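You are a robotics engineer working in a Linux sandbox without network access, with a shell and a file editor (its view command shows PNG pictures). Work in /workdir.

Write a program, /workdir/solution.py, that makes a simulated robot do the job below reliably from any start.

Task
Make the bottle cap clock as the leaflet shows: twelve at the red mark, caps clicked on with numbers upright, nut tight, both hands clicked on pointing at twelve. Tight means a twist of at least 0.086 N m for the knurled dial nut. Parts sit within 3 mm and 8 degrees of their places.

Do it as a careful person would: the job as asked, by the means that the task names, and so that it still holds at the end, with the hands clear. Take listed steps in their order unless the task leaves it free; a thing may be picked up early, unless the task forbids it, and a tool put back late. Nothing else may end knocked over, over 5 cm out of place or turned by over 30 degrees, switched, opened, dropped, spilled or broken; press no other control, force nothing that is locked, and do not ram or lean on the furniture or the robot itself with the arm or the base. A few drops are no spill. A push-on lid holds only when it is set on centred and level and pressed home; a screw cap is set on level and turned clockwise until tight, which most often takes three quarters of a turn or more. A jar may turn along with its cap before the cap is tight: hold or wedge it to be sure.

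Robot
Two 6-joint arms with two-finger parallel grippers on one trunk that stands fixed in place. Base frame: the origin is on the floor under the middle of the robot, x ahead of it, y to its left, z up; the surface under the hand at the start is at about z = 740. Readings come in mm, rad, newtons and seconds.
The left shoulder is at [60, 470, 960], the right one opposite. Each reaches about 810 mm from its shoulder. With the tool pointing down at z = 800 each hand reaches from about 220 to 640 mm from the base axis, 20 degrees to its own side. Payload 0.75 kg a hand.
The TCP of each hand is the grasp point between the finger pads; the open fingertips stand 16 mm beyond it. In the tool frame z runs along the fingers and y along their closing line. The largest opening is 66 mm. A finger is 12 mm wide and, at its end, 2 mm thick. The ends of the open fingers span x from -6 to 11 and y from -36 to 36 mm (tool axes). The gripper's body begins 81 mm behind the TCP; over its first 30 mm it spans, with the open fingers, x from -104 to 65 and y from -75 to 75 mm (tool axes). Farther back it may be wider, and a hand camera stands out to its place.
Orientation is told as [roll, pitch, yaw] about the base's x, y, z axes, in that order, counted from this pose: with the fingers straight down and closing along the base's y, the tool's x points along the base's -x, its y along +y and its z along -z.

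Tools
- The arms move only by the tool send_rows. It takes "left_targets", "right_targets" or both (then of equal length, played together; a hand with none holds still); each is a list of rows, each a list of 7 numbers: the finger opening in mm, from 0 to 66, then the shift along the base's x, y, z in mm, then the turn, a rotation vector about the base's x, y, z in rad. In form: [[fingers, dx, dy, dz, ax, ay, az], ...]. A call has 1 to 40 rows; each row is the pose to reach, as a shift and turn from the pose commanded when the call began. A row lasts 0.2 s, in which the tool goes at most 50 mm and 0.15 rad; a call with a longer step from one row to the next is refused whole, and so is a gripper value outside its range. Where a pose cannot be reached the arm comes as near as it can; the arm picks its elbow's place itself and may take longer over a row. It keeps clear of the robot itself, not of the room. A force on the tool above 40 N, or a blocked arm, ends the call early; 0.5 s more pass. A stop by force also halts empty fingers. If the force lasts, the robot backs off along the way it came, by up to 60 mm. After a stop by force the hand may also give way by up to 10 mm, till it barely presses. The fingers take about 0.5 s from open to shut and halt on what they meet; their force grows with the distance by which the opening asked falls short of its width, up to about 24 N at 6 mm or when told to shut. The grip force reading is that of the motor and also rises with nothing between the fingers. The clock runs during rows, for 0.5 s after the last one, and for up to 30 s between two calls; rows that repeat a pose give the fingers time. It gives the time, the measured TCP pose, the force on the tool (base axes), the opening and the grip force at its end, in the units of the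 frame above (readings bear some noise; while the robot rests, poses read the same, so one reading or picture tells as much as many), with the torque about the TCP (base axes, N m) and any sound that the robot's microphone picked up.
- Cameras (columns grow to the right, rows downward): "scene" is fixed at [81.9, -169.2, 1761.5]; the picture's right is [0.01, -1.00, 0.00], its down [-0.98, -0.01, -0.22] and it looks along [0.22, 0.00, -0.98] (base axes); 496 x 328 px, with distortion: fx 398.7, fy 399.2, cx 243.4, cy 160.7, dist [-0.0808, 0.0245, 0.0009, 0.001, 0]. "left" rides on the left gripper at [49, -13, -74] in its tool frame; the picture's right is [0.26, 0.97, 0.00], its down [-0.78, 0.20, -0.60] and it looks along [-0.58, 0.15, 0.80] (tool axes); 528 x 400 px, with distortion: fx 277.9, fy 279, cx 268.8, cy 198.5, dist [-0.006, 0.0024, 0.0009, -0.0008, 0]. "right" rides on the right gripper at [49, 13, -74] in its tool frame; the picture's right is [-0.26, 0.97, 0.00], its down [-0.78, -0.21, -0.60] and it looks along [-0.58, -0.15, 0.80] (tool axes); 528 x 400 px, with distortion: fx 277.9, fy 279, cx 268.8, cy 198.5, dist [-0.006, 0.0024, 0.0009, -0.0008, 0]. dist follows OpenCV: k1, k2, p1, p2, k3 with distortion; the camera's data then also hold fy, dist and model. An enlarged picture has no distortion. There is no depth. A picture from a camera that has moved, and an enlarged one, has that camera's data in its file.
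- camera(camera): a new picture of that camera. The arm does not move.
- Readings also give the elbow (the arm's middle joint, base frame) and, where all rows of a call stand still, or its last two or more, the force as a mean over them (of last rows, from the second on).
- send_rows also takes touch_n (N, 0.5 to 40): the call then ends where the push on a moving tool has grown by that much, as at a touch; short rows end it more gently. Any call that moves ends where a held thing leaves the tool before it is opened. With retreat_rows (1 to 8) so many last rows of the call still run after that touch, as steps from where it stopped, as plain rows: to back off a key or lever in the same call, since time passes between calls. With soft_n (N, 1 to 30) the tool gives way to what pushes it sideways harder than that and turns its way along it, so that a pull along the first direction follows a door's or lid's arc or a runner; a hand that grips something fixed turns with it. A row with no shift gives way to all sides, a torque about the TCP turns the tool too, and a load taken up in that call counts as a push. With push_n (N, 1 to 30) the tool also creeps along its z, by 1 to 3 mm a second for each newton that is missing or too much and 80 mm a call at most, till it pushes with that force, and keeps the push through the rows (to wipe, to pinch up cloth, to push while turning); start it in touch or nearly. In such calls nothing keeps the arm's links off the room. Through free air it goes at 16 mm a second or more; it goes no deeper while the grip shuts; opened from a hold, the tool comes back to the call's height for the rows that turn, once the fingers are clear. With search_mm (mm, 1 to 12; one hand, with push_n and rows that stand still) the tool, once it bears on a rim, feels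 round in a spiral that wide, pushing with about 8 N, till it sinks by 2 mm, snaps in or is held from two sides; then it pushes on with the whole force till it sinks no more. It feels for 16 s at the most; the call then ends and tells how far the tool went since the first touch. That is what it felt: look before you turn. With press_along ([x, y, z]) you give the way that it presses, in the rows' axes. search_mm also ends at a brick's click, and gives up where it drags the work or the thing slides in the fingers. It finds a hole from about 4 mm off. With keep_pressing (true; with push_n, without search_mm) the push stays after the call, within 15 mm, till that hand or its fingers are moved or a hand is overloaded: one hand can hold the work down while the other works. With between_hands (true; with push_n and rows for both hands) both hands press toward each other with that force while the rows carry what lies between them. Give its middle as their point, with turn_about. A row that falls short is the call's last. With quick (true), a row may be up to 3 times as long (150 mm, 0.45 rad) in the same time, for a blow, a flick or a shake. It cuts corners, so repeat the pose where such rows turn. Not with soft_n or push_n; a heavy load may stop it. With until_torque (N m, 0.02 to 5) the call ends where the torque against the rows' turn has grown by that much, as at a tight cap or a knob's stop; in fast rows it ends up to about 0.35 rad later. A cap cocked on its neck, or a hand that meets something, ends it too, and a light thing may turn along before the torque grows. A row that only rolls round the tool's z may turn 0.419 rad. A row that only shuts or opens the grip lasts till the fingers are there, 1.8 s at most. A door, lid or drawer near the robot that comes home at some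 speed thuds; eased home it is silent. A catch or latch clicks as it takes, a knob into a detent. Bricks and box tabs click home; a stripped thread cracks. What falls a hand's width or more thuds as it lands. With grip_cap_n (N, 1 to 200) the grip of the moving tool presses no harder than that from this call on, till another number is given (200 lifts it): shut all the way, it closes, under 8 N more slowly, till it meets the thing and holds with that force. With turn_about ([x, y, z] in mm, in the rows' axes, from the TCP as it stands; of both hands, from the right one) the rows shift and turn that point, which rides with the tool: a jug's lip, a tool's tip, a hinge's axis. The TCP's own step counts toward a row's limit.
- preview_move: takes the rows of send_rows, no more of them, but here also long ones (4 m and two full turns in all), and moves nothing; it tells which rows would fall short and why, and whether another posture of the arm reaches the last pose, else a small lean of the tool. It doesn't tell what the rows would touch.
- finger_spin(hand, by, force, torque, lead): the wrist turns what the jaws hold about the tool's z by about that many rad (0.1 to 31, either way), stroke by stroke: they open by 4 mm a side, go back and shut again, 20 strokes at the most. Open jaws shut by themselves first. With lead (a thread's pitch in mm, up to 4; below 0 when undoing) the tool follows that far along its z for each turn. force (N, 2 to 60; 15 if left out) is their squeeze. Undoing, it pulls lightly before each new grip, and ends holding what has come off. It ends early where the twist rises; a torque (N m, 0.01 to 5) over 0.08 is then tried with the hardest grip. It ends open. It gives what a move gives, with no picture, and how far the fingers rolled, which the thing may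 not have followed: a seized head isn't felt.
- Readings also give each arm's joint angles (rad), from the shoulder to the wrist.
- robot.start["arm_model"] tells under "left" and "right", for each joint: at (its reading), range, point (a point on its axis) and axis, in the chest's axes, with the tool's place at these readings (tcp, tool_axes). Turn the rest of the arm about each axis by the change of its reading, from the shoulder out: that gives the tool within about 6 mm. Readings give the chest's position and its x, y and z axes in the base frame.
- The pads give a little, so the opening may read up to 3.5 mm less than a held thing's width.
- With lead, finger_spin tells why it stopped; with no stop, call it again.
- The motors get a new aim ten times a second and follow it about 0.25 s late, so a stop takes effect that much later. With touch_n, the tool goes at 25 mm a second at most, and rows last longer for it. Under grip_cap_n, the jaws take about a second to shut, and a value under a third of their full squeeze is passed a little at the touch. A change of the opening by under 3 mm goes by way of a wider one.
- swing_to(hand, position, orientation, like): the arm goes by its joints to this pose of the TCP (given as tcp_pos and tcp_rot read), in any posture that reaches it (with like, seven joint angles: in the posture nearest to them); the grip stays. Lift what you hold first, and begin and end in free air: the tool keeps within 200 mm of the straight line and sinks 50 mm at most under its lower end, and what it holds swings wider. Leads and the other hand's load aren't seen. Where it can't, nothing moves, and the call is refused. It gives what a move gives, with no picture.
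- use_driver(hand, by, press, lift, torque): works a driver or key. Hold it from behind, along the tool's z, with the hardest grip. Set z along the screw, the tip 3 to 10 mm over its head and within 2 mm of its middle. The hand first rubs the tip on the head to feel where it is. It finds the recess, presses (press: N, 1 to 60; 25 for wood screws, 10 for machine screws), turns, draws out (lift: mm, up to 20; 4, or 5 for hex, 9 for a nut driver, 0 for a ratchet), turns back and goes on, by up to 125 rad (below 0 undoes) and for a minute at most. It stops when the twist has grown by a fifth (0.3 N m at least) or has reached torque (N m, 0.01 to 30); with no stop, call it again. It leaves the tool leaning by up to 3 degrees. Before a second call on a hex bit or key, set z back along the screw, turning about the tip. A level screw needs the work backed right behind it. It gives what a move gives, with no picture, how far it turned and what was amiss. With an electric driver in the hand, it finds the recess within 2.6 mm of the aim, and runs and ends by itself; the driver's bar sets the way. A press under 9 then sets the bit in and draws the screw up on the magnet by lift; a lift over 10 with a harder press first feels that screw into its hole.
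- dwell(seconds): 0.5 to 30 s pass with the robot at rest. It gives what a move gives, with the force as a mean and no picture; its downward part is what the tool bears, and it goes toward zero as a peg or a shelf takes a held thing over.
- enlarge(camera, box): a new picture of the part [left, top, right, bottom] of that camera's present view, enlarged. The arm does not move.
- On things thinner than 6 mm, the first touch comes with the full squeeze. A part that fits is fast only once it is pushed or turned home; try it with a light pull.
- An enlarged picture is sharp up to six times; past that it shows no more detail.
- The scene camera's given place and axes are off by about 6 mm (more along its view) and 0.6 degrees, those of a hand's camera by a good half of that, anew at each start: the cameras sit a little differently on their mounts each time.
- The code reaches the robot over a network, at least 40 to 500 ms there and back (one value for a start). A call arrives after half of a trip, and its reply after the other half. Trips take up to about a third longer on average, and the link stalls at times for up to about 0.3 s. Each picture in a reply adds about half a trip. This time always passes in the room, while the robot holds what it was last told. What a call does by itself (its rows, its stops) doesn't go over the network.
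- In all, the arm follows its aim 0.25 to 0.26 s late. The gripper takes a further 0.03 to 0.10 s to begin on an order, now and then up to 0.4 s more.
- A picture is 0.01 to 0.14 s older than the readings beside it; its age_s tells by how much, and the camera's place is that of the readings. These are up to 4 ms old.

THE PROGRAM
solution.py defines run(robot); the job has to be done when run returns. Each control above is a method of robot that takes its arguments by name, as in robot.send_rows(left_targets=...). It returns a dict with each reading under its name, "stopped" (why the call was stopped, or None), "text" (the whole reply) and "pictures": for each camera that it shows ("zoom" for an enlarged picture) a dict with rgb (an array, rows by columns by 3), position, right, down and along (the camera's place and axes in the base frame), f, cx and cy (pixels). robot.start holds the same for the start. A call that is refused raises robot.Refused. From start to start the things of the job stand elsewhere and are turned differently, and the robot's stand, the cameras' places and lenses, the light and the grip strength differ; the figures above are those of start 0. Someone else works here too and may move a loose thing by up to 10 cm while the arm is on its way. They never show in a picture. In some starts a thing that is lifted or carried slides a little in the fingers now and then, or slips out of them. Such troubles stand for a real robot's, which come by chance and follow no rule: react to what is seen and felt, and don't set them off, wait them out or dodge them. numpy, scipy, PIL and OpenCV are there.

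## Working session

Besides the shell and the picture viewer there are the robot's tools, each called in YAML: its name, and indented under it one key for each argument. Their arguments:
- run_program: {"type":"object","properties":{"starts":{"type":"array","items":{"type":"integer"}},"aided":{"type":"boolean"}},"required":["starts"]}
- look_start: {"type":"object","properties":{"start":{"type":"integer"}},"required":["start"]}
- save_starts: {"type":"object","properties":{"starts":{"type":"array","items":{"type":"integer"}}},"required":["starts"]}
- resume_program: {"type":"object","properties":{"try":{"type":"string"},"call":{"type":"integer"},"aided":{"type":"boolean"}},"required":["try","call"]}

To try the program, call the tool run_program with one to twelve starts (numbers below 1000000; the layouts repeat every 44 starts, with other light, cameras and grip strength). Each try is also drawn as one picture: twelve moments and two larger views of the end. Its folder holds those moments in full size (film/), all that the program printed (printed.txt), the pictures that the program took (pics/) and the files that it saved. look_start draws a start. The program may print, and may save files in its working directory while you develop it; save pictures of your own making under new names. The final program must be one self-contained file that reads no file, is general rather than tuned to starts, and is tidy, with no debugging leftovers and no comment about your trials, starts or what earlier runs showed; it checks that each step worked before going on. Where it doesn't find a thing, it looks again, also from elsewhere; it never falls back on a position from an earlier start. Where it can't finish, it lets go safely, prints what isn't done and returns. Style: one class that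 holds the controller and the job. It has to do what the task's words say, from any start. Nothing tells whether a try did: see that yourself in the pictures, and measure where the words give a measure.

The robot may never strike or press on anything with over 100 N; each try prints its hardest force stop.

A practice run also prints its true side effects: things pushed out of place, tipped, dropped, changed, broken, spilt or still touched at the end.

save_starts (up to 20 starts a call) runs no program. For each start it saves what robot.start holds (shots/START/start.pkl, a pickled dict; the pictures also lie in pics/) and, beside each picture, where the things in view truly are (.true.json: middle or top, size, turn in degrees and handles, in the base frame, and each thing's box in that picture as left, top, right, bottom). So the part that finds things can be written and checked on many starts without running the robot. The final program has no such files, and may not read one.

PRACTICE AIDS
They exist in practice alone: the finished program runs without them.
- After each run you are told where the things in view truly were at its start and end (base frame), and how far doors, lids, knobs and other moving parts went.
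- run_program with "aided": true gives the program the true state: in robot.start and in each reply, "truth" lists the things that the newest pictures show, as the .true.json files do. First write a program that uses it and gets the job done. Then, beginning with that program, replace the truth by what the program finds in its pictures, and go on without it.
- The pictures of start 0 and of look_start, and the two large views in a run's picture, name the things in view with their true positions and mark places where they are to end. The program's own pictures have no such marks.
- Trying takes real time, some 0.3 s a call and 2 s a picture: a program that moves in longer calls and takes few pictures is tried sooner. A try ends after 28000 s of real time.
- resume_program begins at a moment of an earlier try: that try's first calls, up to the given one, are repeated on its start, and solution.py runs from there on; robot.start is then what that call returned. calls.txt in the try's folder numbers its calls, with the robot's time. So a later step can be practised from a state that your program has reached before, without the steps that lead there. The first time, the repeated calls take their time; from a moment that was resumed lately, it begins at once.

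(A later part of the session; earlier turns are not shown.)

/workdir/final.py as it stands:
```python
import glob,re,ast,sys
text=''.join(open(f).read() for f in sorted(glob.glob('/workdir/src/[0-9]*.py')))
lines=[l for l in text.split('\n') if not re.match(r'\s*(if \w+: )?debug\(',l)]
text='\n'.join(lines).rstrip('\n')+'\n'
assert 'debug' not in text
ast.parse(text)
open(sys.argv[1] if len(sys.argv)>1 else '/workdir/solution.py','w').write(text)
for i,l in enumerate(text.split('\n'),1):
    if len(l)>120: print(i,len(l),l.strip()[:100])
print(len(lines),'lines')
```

```bash
cd /workdir && ls && cat src/50_ctl.py | head -220
```

```text
dev
ed.py
final.py
mk.sh
mont.py
pics
res.sh
runs
shots
sol_028.py
sol_029.py
solution.py
src
src_019
src_021
src_022
src_023
src_024
src_025
src_027
src_028
src_029
src_old1
start0
v
# ------------------------------------------------------- controller and job

FIRST_LOOK = (440, -50, 775)                             # where the dial's face is looked for first
STIFFNESS = np.array([240, 240, 240, 70, 80, 40]) * 1e3  # N mm per rad
SAG = np.array([0, 9, 12, 70, 42, 0]) * 1e-3             # rad per unit of weight_on_joints
DEAD_BAND = np.array([5, 10, 6, 3.5, 3, 4.5]) * 1e-3     # friction, as an angle of the command
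ROW_SHIFT, ROW_TURN = 45.0, 0.14
CLEAR = 40                                               # height over the face for moving about
VIEW_POINT = np.array([-14.0, 0, 105])                   # well in sight, in the tool's frame

EASY_REACH, UPRIGHT_REACH = 645, 570                     # from a shoulder, leaning a little or not at all
DIAL_LEEWAY = 85                                         # how far the dial may be drawn from its place
STAND_GAP = 125                                          # from its middle to what its feet must not meet
MAT, POST_TOP = -26, -12.5                               # the mat and a waiting part's top, from the face
MEETING = (400, 0, 960)                                  # where one hand passes a cap to the other
PRESS_OPENING = 9                                        # fingertips this far apart clear the pin
NUT_POINT = np.array([3, 0, TOUCH_Z])                    # the nut's axis between the fingertips
STROKE = 2.6                                             # the wrist rolls this far to either side
TIGHT, NUT_TWIST = 0.086, 0.125                          # N m: what is asked for, and what is aimed at
FELT_TWIST = 0.05                                        # N m that stand out from the readings' noise
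LEANS = (0, 0.15, -0.15, 0.3, -0.3, 0.4, 0.5, 0.6, 0.7, 0.8)
PLAYS = (9, 4.5)                                         # the fingers open so much wider than a part
TIME_LIMIT = 4500                                        # s, after which a setback ends the job
LIKENESS = {"cap": 0.6, "washer": 0.58, "nut": 0.58, "hand": 0.45}  # a match worth a closer look

# The estimate holds 18 errors an arm (joint zeros, sag under weight, camera mount) and the dial.
ARM_ERRORS = np.array([0.035] * 6 + [0.001, 0.01, 0.02, 0.02, 0.02, 0.001] + [4] * 3 + [0.006] * 3)
DIAL, DIAL_PLACE = slice(36, 40), [36, 37, 39]


def is_screwed_home(twists):
    """Whether a nut has taken the twist aimed at, a lesser one several times, or all that the fingers can give."""
    twists = np.array(twists)
    return (twists >= NUT_TWIST).any() or (twists > TIGHT + 0.012).sum() >= 4 or (twists > FELT_TWIST).sum() >= 30


class Setback(Exception):
    """A step did not work out; it may be tried again after a new look."""


class ClockBuilder:
    def __init__(self, robot):
        self.robot = robot
        start = robot.start
        self.arms = [make_arm(name, start["arm_model"][name], np.array(start["chest position"]))
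                     for name in ("left", "right")]
        self.estimate = np.r_[np.zeros(36), FIRST_LOOK, 0]
        self.covariance = np.diag(np.r_[ARM_ERRORS, ARM_ERRORS, 100, 100, 3, 1] ** 2)
        self.parts = make_parts()
        self.pin = new_part("dial's pin", "pin", 1.7, 6, 5, 21.5 * UP, (0, 0, 0))
        self.in_work, self.surveys, self.nut_twist = self.parts[0], 0, 0
        self.dial_known, self.drawn, self.nearest_x = False, np.zeros(2), None
        self.take_readings(start)
        for index, arm in enumerate(self.arms):
            arm.errors = slice(18 * index, 18 * index + 18)
            arm.lens = make_view(start["pictures"][arm.name])
            arm.command = forward(arm, arm.q)[0]
            arm.nominal_mount = invert(arm.command) @ arm.lens.pose
            arm.bias, arm.band, arm.idle_torques = np.zeros(6), DEAD_BAND.copy(), [0.06]
            arm.opening, arm.in_step, arm.parked, arm.calibrated, arm.sights = 66.0, False, False, False, []
            arm.part = arm.held = arm.taken_from = None

    # ---- readings and the arms' true poses

    def take_readings(self, reply):
        """Sharpens the noisy joint angles with the tool's pose, and listens for a part's click."""
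        self.reply = reply
        for line in reply.get("text", "").splitlines():
            if line.startswith("heard") and ("snap" in line or "pop" in line):
                self.in_work.clicked = line.rfind("snap") > line.rfind("pop")
        for arm in self.arms:
            q = np.array(reply[f"{arm.name}_joint angles"])[TURNING_JOINTS] * arm.signs
            tool = forward(arm, q)[0]
            rotation = Rotation.from_euler("xyz", reply[f"{arm.name}_tcp_rot"]).as_matrix() @ TOOL_DOWN
            weights = np.array([10] * 3 + [1500] * 3)
            error = np.r_[reply[f"{arm.name}_tcp_pos"] - tool[:3, 3], turn_vector(rotation @ tool[:3, :3].T)]
            slope = jacobian(arm, q) * weights[:, None]
            arm.q = q + np.linalg.solve(slope.T @ slope + 1e6 * np.eye(6), slope.T @ (error * weights))
            arm.width = reply[f"{arm.name}_gripper_width"]
        return reply

    def joint_errors(self, arm, q, estimate=None):
        errors = (self.estimate if estimate is None else estimate)[arm.errors]
        return errors[:6] + errors[6:12] * weight_on_joints(arm, q)

    def tool(self, arm, q=None, estimate=None):
        """Where the tool truly is at these joint readings."""
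        q = arm.q if q is None else q
        return forward(arm, q + self.joint_errors(arm, q, estimate))[0]

    def mount(self, arm, estimate=None):
        """The camera's pose in the tool's frame."""
        return arm.nominal_mount @ nudge((self.estimate if estimate is None else estimate)[arm.errors][12:])

    def dial(self, estimate=None):
        x, y, z, yaw = (self.estimate if estimate is None else estimate)[DIAL]
        return pose([x, y, z], about_z(yaw))

    def joints_for(self, arm, tool):
        """The joint readings at which the tool truly has this pose, or None."""
        q = backward(arm, tool)
        return None if q is None else q - self.joint_errors(arm, q)

    def strain(self, arm, tool):
        """How near a pose is to the arm's limits: 0 is at ease, from 1 on it is not to be used."""
        q = self.joints_for(arm, tool)
        if q is None:
            return np.inf
        return max(0, (q[1] - 0.95) / 0.17, (0.9 - q[2]) / 0.35, (q[2] - 2.3) / 0.3, (0.55 - q[4]) / 0.3,
                   (q[4] - 1.8) / 0.3, (abs(q[3]) - 0.8) / 0.6, (abs(q[5]) - 2.2) / 0.6)

    def learn(self, misfit, noise):
        """Corrects the estimate so that `misfit`, a function of it, comes to zero."""
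        x = self.estimate
        for _ in range(3):
            error, slope = slopes(misfit, x, 1e-5)
            gain = self.covariance @ slope.T @ np.linalg.inv(slope @ self.covariance @ slope.T + noise)
            x = self.estimate - gain @ (error + slope @ (self.estimate - x))
        self.estimate = x
        self.covariance = self.covariance - gain @ slope @ self.covariance

    # ---- moving

    def aim(self, arm, q):
        """The joint command that holds the arm at these readings against its weight."""
        return q + arm.bias + SAG * weight_on_joints(arm, q)

    def load(self, arm, force, point):
        """How far the joint commands must lie beyond a contact to press on it with a force."""
        return jacobian(arm, arm.q, point)[:3].T @ force / STIFFNESS

    def send(self, arm, commands, opening=None, **options):
        """Plays joint commands, one a row; steps that are too long are split."""
        if opening is not None:
            arm.opening = float(np.clip(opening, 0, 66))
        poses, last = [], arm.command
        for q in commands:
            goal = forward(arm, np.clip(q, arm.limits[:, 0] + 0.005, arm.limits[:, 1] - 0.005))[0]
            step = np.r_[goal[:3, 3] - last[:3, 3], turn_vector(goal[:3, :3] @ last[:3, :3].T)]
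            count = int(max(size(step[:3]) / ROW_SHIFT, size(step[3:]) / ROW_TURN)) + 1
            poses += [pose(last[:3, 3] + step[:3] * k / count, turn(step[3:] * k / count) @ last[:3, :3])
                      for k in range(1, count + 1)]
            last = goal
        for first in range(0, len(poses), 40):
            batch = poses[first:first + 40]
            rows = [[arm.opening, *(goal[:3, 3] - arm.command[:3, 3]).tolist(),
                     *turn_vector(goal[:3, :3] @ arm.command[:3, :3].T).tolist()] for goal in batch]
            reply = self.take_readings(self.robot.send_rows(**{f"{arm.name}_targets": rows}, **options))
            arm.command = batch[-1]
            if reply["stopped"] or "out of reach" in reply["text"]:
                self.lose_step(arm)
                raise Setback(reply["stopped"] or f"the {arm.name} arm fell short")
            if arm.part and not self.holds(arm):
                raise Setback(f"the {arm.part.name} is no longer between the fingers")

    def holds(self, arm):
        return arm.part is not None and arm.width > width_at(arm.part, invert(arm.held)) / 2

    def lose_step(self, arm):
        """Notes that the robot has changed the arm's command by itself."""
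        arm.command, arm.in_step = forward(arm, self.aim(arm, arm.q))[0], False

    def get_in_step(self, arm):
        """Gives the arm an absolute command, so that the shifts of later rows are exact. In free air."""
        arm.bias[:] = 0
        tool = forward(arm, self.aim(arm, arm.q))[0]
        like = np.zeros(7)
        like[TURNING_JOINTS] = arm.q * arm.signs
        angles = Rotation.from_matrix(tool[:3, :3] @ TOOL_DOWN).as_euler("xyz")
        with suppress(self.robot.Refused):
            self.take_readings(self.robot.swing_to(hand=arm.name, position=tool[:3, 3].tolist(),
                                                   orientation=angles.tolist(), like=like.tolist()))
            arm.command, arm.in_step = tool, True

    def path(self, arm, goals, speed):
        """Joint readings along straight lines through tool poses, one a row, easing in and out."""
        path = [arm.q]
        for goal in goals:
            first, last = path[-1], self.joints_for(arm, goal)
            if last is None:
                raise Setback(f"the {arm.name} arm cannot reach {goal[:3, 3].round()}")
            start = self.tool(arm, first)[:3, 3]
            count = int(max(size(goal[:3, 3] - start) / (0.2 * speed), np.abs(last - first).max() / 0.1)) + 2
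            for share in np.arange(1, count + 1) / count:
                share -= 0.5 * np.sin(2 * np.pi * share) / (2 * np.pi)
                q = first + (last - first) * share
                on_line = self.joints_for(arm, pose(start + (goal[:3, 3] - start) * share, self.tool(arm, q)[:3, :3]))
                path.append(q if on_line is None or np.abs(on_line - q).max() > 0.5 else on_line)
        return np.array(path[1:])

    def follow(self, arm, path, opening=None, free=True):
        """Follows joint readings, leading each joint by its friction; in free air it learns from the miss."""
        start = arm.q
        steps = np.diff(np.vstack([start, path]), axis=0)
        lead = np.clip(steps * len(path) / 0.0015, -1, 1)
        commands = [self.aim(arm, q) + way * arm.band for q, way in zip(path, lead)]
        self.send(arm, commands + [commands[-1], self.aim(arm, path[-1])], opening)
        if free:
            miss, travel = path[-1] - arm.q, np.abs(path[-1] - start)
            stuck = np.abs(arm.q - start) < 0.0007
            miss = np.clip(miss + stuck * lead[-1] * 0.0015, -0.012, 0.012) * (travel > 0.0012)
            arm.bias = np.clip(arm.bias + miss * np.where(travel > 0.03, 0.5, 0.3), -0.025, 0.025)
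            arm.band = np.clip(arm.band + 0.15 * miss * lead[-1], 0.3 * DEAD_BAND, 2.2 * DEAD_BAND)

    def glide(self, arm, *goals, speed=150, opening=None, free=True):
        self.follow(arm, self.path(arm, goals, speed), opening, free)

    def lifted(self, tool):
        """A tool pose raised, if need be, so that the fingertips pass over the clock."""
        return raised(tool, max(0, self.dial()[2, 3] + CLEAR - apply(tool, TIP)[2]))

    def travel(self, arm, goal, opening=None):
        """Goes up, across and down to a tool pose, after the other arm has made room."""
        for other in self.arms:
            if other is not arm and not other.parked:
                self.park(other)
        self.rise(arm)
        arm.parked = False
        over = self.lifted(goal)
        self.glide(arm, *([over, goal] if over[2, 3] > goal[2, 3] + 1 else [goal]), opening=opening)
```

```bash
cd /workdir && grep -n "def " src/60_job.py src/70_steps.py && sed -n '/def twist_on/,/^    def [a-su-z]/p' src/60_job.py | head -220
```

```text
src/60_job.py:3:    def go_to_view(self, place, turn_by=0, arms=None):
src/60_job.py:17:    def find_dial(self, arms=None):
src/60_job.py:28:    def calibrate(self, arm):
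src/60_job.py:55:    def survey(self, parts, near=None):
src/60_job.py:71:    def identify(self, arm, spot):
src/60_job.py:89:    def is_taken(self, guess, colour):
src/60_job.py:94:    def place_of(self, part):
src/60_job.py:97:    def read_part(self, arm, alike, guess):
src/60_job.py:126:    def note(self, part, seen, eye=None):
src/60_job.py:147:    def lose(self, part, near):
src/60_job.py:150:    def floor_under(self, part, where):
src/60_job.py:157:    def see_part(self, arm, part, expected, reach, turned, spread):
src/60_job.py:178:    def obstacles(self, but):
src/60_job.py:192:    def crowding(self, arm, tool, opening, things):
src/60_job.py:203:    def grip_depth(self, part):
src/60_job.py:210:    def fit_fingers(self, arm, part, grip, things):
src/60_job.py:219:    def grips(self, part, most_lean, anywhere):
src/60_job.py:232:    def plan(self, part, targets, most_lean=0.6, anywhere=False):
src/60_job.py:251:    def plan_press(self, part):
src/60_job.py:262:    def lay_cost(self, where):
src/60_job.py:267:    def has_room(self, part, where, things):
src/60_job.py:274:    def room_on_dial(self, part):
src/60_job.py:284:    def free_place(self, arm, part, grip):
src/60_job.py:290:    def plan_meeting(self, part, giver, first, taker):
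src/60_job.py:295:        def unease(arm, tool):
src/60_job.py:316:    def approach(self, arm, part, grip, opening):
src/60_job.py:334:    def close_in(self, arm, where, grip, opening, short):
src/60_job.py:343:    def grasp(self, arm, part, where, down=0):
src/60_job.py:352:    def pick(self, arm, part, grip):
src/60_job.py:373:    def tip_over(self, arm, part):
src/60_job.py:379:    def see_held(self, arm):
src/60_job.py:388:    def line_up(self, arm, target):
src/60_job.py:415:    def sink(self, arm, goal, point, enough, feel=False):
src/60_job.py:430:    def bear_down(self, arm, goal, point, force, radius=0):
src/60_job.py:441:    def push(self, arm, part, goal, point, forces):
src/60_job.py:450:    def let_go(self, arm):
src/60_job.py:457:    def set_down(self, arm, where):
src/60_job.py:468:    def lay_aside(self, arm):
src/60_job.py:480:    def put_on(self, arm, target):
src/60_job.py:494:    def press_home(self, part):
src/60_job.py:511:    def misplacement(self, arm, part):
src/60_job.py:529:    def turn_over(self, part):
src/60_job.py:565:    def back_off(self, arm):
src/60_job.py:572:    def twist_on(self, arm, twists, step):
src/60_job.py:602:    def tighten(self, nut):
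src/60_job.py:604:        def grip(arm, roll):
src/60_job.py:609:        def strain(arm):
src/60_job.py:647:    def move_dial(self, place):
src/70_steps.py:3:    def bring_dial(self, parts, reach=EASY_REACH, urgent=False):
src/70_steps.py:23:        def trouble(middle):
src/70_steps.py:32:        def is_free(middle):
src/70_steps.py:43:    def hand_over(self, part):
src/70_steps.py:58:    def carry(self, part):
src/70_steps.py:74:    def advance(self, part):
src/70_steps.py:102:    def recover(self):
src/70_steps.py:116:    def persist(self, step, *arguments):
src/70_steps.py:134:    def prepare(self):
src/70_steps.py:146:    def make_room(self, part):
src/70_steps.py:153:    def assemble(self, part):
src/70_steps.py:159:    def inspect(self):
src/70_steps.py:170:    def withdraw(self):
src/70_steps.py:177:    def build(self):
src/70_steps.py:193:def run(robot):
    def twist_on(self, arm, twists, step):
        """Turns the gripped nut through one stroke of the wrist, and adds the twist at each step to a list.

        While it resists the steps are short, for the twist peaks only briefly before the fingers slide.
        """
        start, width = arm.q, arm.width
        middle = apply(forward(arm, start)[0], NUT_POINT)
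        command = self.aim(arm, start) + self.load(arm, -6 * UP, NUT_POINT)
        q, places = start, []
        while q[5] < STROKE - 0.01 and not is_screwed_home(twists):
            resists = max(twists[-9:], default=0) > FELT_TWIST
            angle = min(STROKE - q[5], 0.11 if resists else step)
            rows, count = [], int(angle / 0.13) + 1
            for _ in range(count):
                last, q = q, q + [0, 0, 0, 0, 0, angle / count]
                drift = middle - apply(forward(arm, q)[0], NUT_POINT)
                q[3:5] += np.linalg.solve(jacobian(arm, q, NUT_POINT)[:2, 3:5], drift[:2])
                rows.append(command + q - start + np.clip((q - last) / 0.001, -1, 1) * arm.band)
            idle, torques = np.median(arm.idle_torques), []
            while not torques or len(torques) < 4 and torques[0] - idle > FELT_TWIST:
                self.send(arm, rows[-1:] if torques else rows + rows[-1:])
                torques.append(self.reply[f"{arm.name}_torque"][2])
            twists.append(np.mean(torques) - idle)
            if not resists and twists[-1] <= FELT_TWIST:
                arm.idle_torques.append(torques[0])
            places.append(apply(forward(arm, arm.q)[0], NUT_POINT)[:2])
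            debug('   twist', q[5], round(twists[-1], 3), arm.width, places[-1] - middle[:2])
            if width - arm.width > 1.5 or size(places[-1] - places[0]) > 2.5:
                break

    def tighten(self, nut):
        """Screws the nut down stroke by stroke, until it has taken the twist that makes it tight."""
        def grip(arm, roll):
            away = nut.pose[:3, 3] - arm.shoulder
            goal = tool_pose(nut.pose[:3, 3] - UP * nut.depth, np.arctan2(away[1], away[0]) - roll, 0, NUT_POINT)
            return invert(nut.pose) @ goal

        def strain(arm):
            return self.strain(arm, nut.pose @ grip(arm, 0))

        nut.pose = pose(nut.pose[:3, 3])
        self.bring_dial([nut], UPRIGHT_REACH, urgent=min(map(strain, self.arms)) > 1)
        arm = min(self.arms, key=strain)
        if strain(arm) > 1.2:
            raise Setback("no hand can stand upright over the nut")
        self.approach(arm, nut, grip(arm, -STROKE), 29)
        twists = []
        for stroke in range(20):
            height = nut.pose[2, 3] - (self.dial() @ nut.seat)[2, 3]
            if stroke > 9 and height > 4:
                nut.presses = 2
                raise Setback("the nut does not take the thread")
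            self.set_fingers(arm, 0)
            if arm.width < 17:
                raise Setback("the fingers did not close well on the nut")
            self.twist_on(arm, twists, 1.3 if height > 2.5 else 0.35)
            debug(' stroke', height, max(twists), np.median(arm.idle_torques), self.reply[f"{arm.name}_gripper_force"])
            self.set_fingers(arm, 30, 2.5)
            if height > 2.2:
                twists.clear()
            if is_screwed_home(twists):
                self.nut_twist = max(twists)
                print(f"The nut has taken a twist of {self.nut_twist:.3f} N m.")
                self.dial_known = False
                self.rise(arm)
                return
            self.follow(arm, np.linspace(arm.q, np.r_[arm.q[:5], -STROKE], 8)[1:], free=False)
            seen = self.see_part(arm, nut, raised(nut.pose, -0.5), 4, 0, (2, 1, 0.01))
            if seen is None:
                raise Setback("the nut is not to be seen between the fingers")
            self.drawn += seen[:2, 3] - nut.pose[:2, 3]
            self.estimate[DIAL_PLACE[:2]], nut.pose = seen[:2, 3], pose(seen[:3, 3])
            self.settle(arm, nut.pose @ grip(arm, -STROKE), NUT_POINT, 0.6, 0.9)
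        raise Setback("the nut does not get tight")

    def move_dial(self, place):
```

```bash
cd /workdir && python final.py && rm -f trace.txt && python -c "import solution; print('ok')" && wc -l solution.py && grep -n "debug\|truth\|open(" solution.py | head; rm -rf src_034 && cp -r src src_034 && cp solution.py sol_034.py && sed -n '/    def bring_dial/,$p' solution.py
```

```text
1942 lines
ok
1941 solution.py
    def bring_dial(self, parts, reach=EASY_REACH, urgent=False):
        """Draws the dial to where it covers none of these parts and their seats are within a reach.

        Unless that is urgent, it has to gain much. For the hands it goes back toward its own place.
        True if the dial was moved.
        """
        dial, shoulders = self.dial(), np.array([arm.shoulder[:2] for arm in self.arms])
        here, gap, reach = dial[:2, 3], 16 + 16 * urgent, reach - 25 * urgent
        home, homing = here - self.drawn, 4 if parts[0].kind == "hand" and not urgent else 0.3
        lying = [part for part in self.parts
                 if not part.done and part.pose is not None and not self.is_on_dial(part.pose)]
        solid = np.array([part.stand[:2, 3] for part in self.parts if part.stand is not None]
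                         + [part.pose[:2, 3] for part in lying] + [here + 1000])
        wanted = [(place[:2], part.radius) for part in parts if any(part is other for other in lying)
                  for place in cylinders_of(part, part.pose, 0)[::3]]
        for part in parts if urgent else []:
            if part.pose is None:
                way = (min(solid - here, key=size) if part.lost_at is None else part.lost_at[:2] - here) + 1e-6
                wanted.append((here + way * min(1, DIAL_RADIUS / size(way)), part.radius))

        def trouble(middle):
            excess = [max(DIAL_RADIUS + radius + gap - size(middle - place), 0) for place, radius in wanted]
            for part in parts:
                reaches = np.linalg.norm(middle + (dial[:3, :3] @ part.seat[:3, 3])[:2] - shoulders, axis=1)
                if not part.hour and any(part is other for other in lying):
                    reaches = reaches[np.linalg.norm(part.pose[:2, 3] - shoulders, axis=1).argmin()]
                excess.append(max(reaches.min() - reach, 0))
            return 3 * size(excess) + 0.1 * size(middle - here) + homing * max(size(middle - home) - 38, 0)

        def is_free(middle):
            distances = np.linalg.norm(np.linspace(here, middle, 6)[:, None] - solid, axis=2)
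            return (size(middle - home) <= max(DIAL_LEEWAY + 20 * urgent, size(here - home))
                    and min(self.nearest_x, here[0]) <= middle[0] <= max(home[0], here[0])
                    and (distances >= np.minimum(distances[0], STAND_GAP)).all())

        shifts = np.arange(-100, 101, 5)
        best = min(filter(is_free, (here + shift for shift in product(shifts, shifts))), key=trouble)
        return trouble(best) < trouble(here) - (5 if urgent else 40) and self.move_dial(best)

    def hand_over(self, part):
        """Lays a part on the dial's face, from where it is easier to carry on. False if that gains nothing."""
        dial, handy = self.dial(), self.has_room(part, part.pose, self.obstacles(part))
        targets = [(cost, place) for cost, place in self.room_on_dial(part)
                   if not handy or cost < self.lay_cost(part.pose) - 0.5]
        plan = targets and self.plan(part, targets, anywhere=True)
        if not plan:
            return False
        arm, grip, target = plan
        self.pick(arm, part, grip)
        self.find_dial([arm])
        self.set_down(arm, self.dial() @ invert(dial) @ target)
        return True

    def carry(self, part):
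        """Carries a part toward its seat. Gives its pose relative to the seat if it has been put there."""
        seats = [part.seat @ pose(rotation=about_z(k * np.pi / 6)) for k in range(12 if is_round(part) else 1)]
        plan = self.plan(part, [(0, self.dial() @ seat) for seat in seats])
        if plan is None:
            if part.hour and self.hand_over(part) or self.bring_dial([part], urgent=True) or self.hand_over(part):
                return None
            self.lose(part, part.pose[:3, 3])
            raise Setback(f"no arm can carry the {part.name} to its place")
        arm, grip, target = plan
        target = invert(self.dial()) @ target
        self.pick(arm, part, grip)
        self.put_on(arm, target)
        return self.misplacement(arm, part)

    def advance(self, part):
        """Takes the next steps with a part. True once it is seen, and heard or felt, to be fast in its place."""
        if not self.dial_known:
            self.find_dial()
        if part.pose is None:
            self.survey([part], part.lost_at)
        if part.pose is None:
            self.bring_dial([part], urgent=True)
            raise Setback(f"the {part.name} is nowhere to be seen")
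        if is_overturned(part.pose):
            self.turn_over(part)
            return False
        error = invert(self.dial() @ part.seat) @ part.pose
        if not is_near_seat(part, error) or part.presses >= 2 and not part.clicked:
            error = self.carry(part)
            if is_near_seat(part, error) and part.kind == "nut" and part.fell and error[2, 3] < 3:
                part.pose = part.pose @ FLIP     # it has slid past the thread
                return False
        if is_near_seat(part, error) and part.kind == "nut":
            self.tighten(part)
            return True
        if is_near_seat(part, error) and not is_fast(part, error):
            error = self.misplacement(self.press_home(part), part)
            is_loose = is_near_seat(part, error) and part.presses >= 2 and not part.clicked
            if is_loose and part.kind == "hand" and part.fell:
                part.pose = part.pose @ FLIP     # it does not catch this way up
        return is_fast(part, error)

    def recover(self):
        """Empties the hands and lifts them after a setback."""
        self.dial_known = False
        for arm in sorted(self.arms, key=self.holds):
            for _ in range(2):
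                with suppress(Setback):
                    if self.holds(arm):
                        self.lay_aside(arm)
            if arm.part:
                self.lose(arm.part, apply(self.tool(arm), TIP))
                arm.part = None
            if not arm.parked:
                self.back_off(arm)

    def persist(self, step, *arguments):
        """Repeats a step until it tells that it is done, starting afresh after each setback."""
        reason = None
        for _ in range(14):
            try:
                if reason:
                    self.recover()
                reason = None
                if step(*arguments):
                    return
            except (Setback, self.robot.Refused) as setback:
                reason = Setback(setback)
                if self.reply["time"] > TIME_LIMIT and step != self.withdraw:
                    break
                print(f"Starting afresh, because {reason}.")
        raise reason or Setback(f"the {self.in_work.name} does not stay in its place")

    def prepare(self):
        """Gets to know the arms' errors, the dial and the parts."""
        for arm in self.arms:
            self.park(arm)
        for arm in reversed(self.arms):
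            if not arm.calibrated:
                self.calibrate(arm)
        self.survey(self.parts)
        rows = sorted(part.pose[0, 3] for part in self.parts if part.hour and part.pose is not None)
        self.nearest_x = rows[2] + 8 if len(rows) > 8 else self.dial()[0, 3]
        return True

    def make_room(self, part):
        """Brings the dial to where the remaining parts of this kind are easy to put on."""
        if not self.dial_known:
            self.find_dial()
        self.bring_dial([other for other in self.parts if not other.done and other.kind == part.kind])
        return True

    def assemble(self, part):
        self.in_work = part
        self.persist(self.make_room, part)
        self.persist(self.advance, part)
        part.done = True

    def inspect(self):
        """Looks over the finished clock. A part that has left its place counts as not done."""
        self.dial_known = False
        self.find_dial()
        for part in self.parts:
            if part.hour or part is self.parts[-1]:
                arm = self.go_to_view(self.place_of(part)[:3, 3] - 25 * UP) if part.done else None
                if arm:
                    part.done = is_fast(part, self.misplacement(arm, part))
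        return True

    def withdraw(self):
        """Lets go of everything and takes both hands clear."""
        self.recover()
        for arm in self.arms:
            self.park(arm)
        return True

    def build(self):
        try:
            self.persist(self.prepare)
            for _ in range(2):
                if undone := [part for part in self.parts if not part.done]:
                    for part in undone:
                        self.assemble(part)
                    self.persist(self.inspect)
        except Setback as reason:
            print(f"Stopped, because {reason}.")
        with suppress(Setback):
            self.persist(self.withdraw)
        undone = [part.name for part in self.parts if not part.done or part.kind == "nut" and self.nut_twist < TIGHT]
        print(f"Not done: {', '.join(undone)}." if undone else "The clock is made.")


def run(robot):
    ClockBuilder(robot).build()
```

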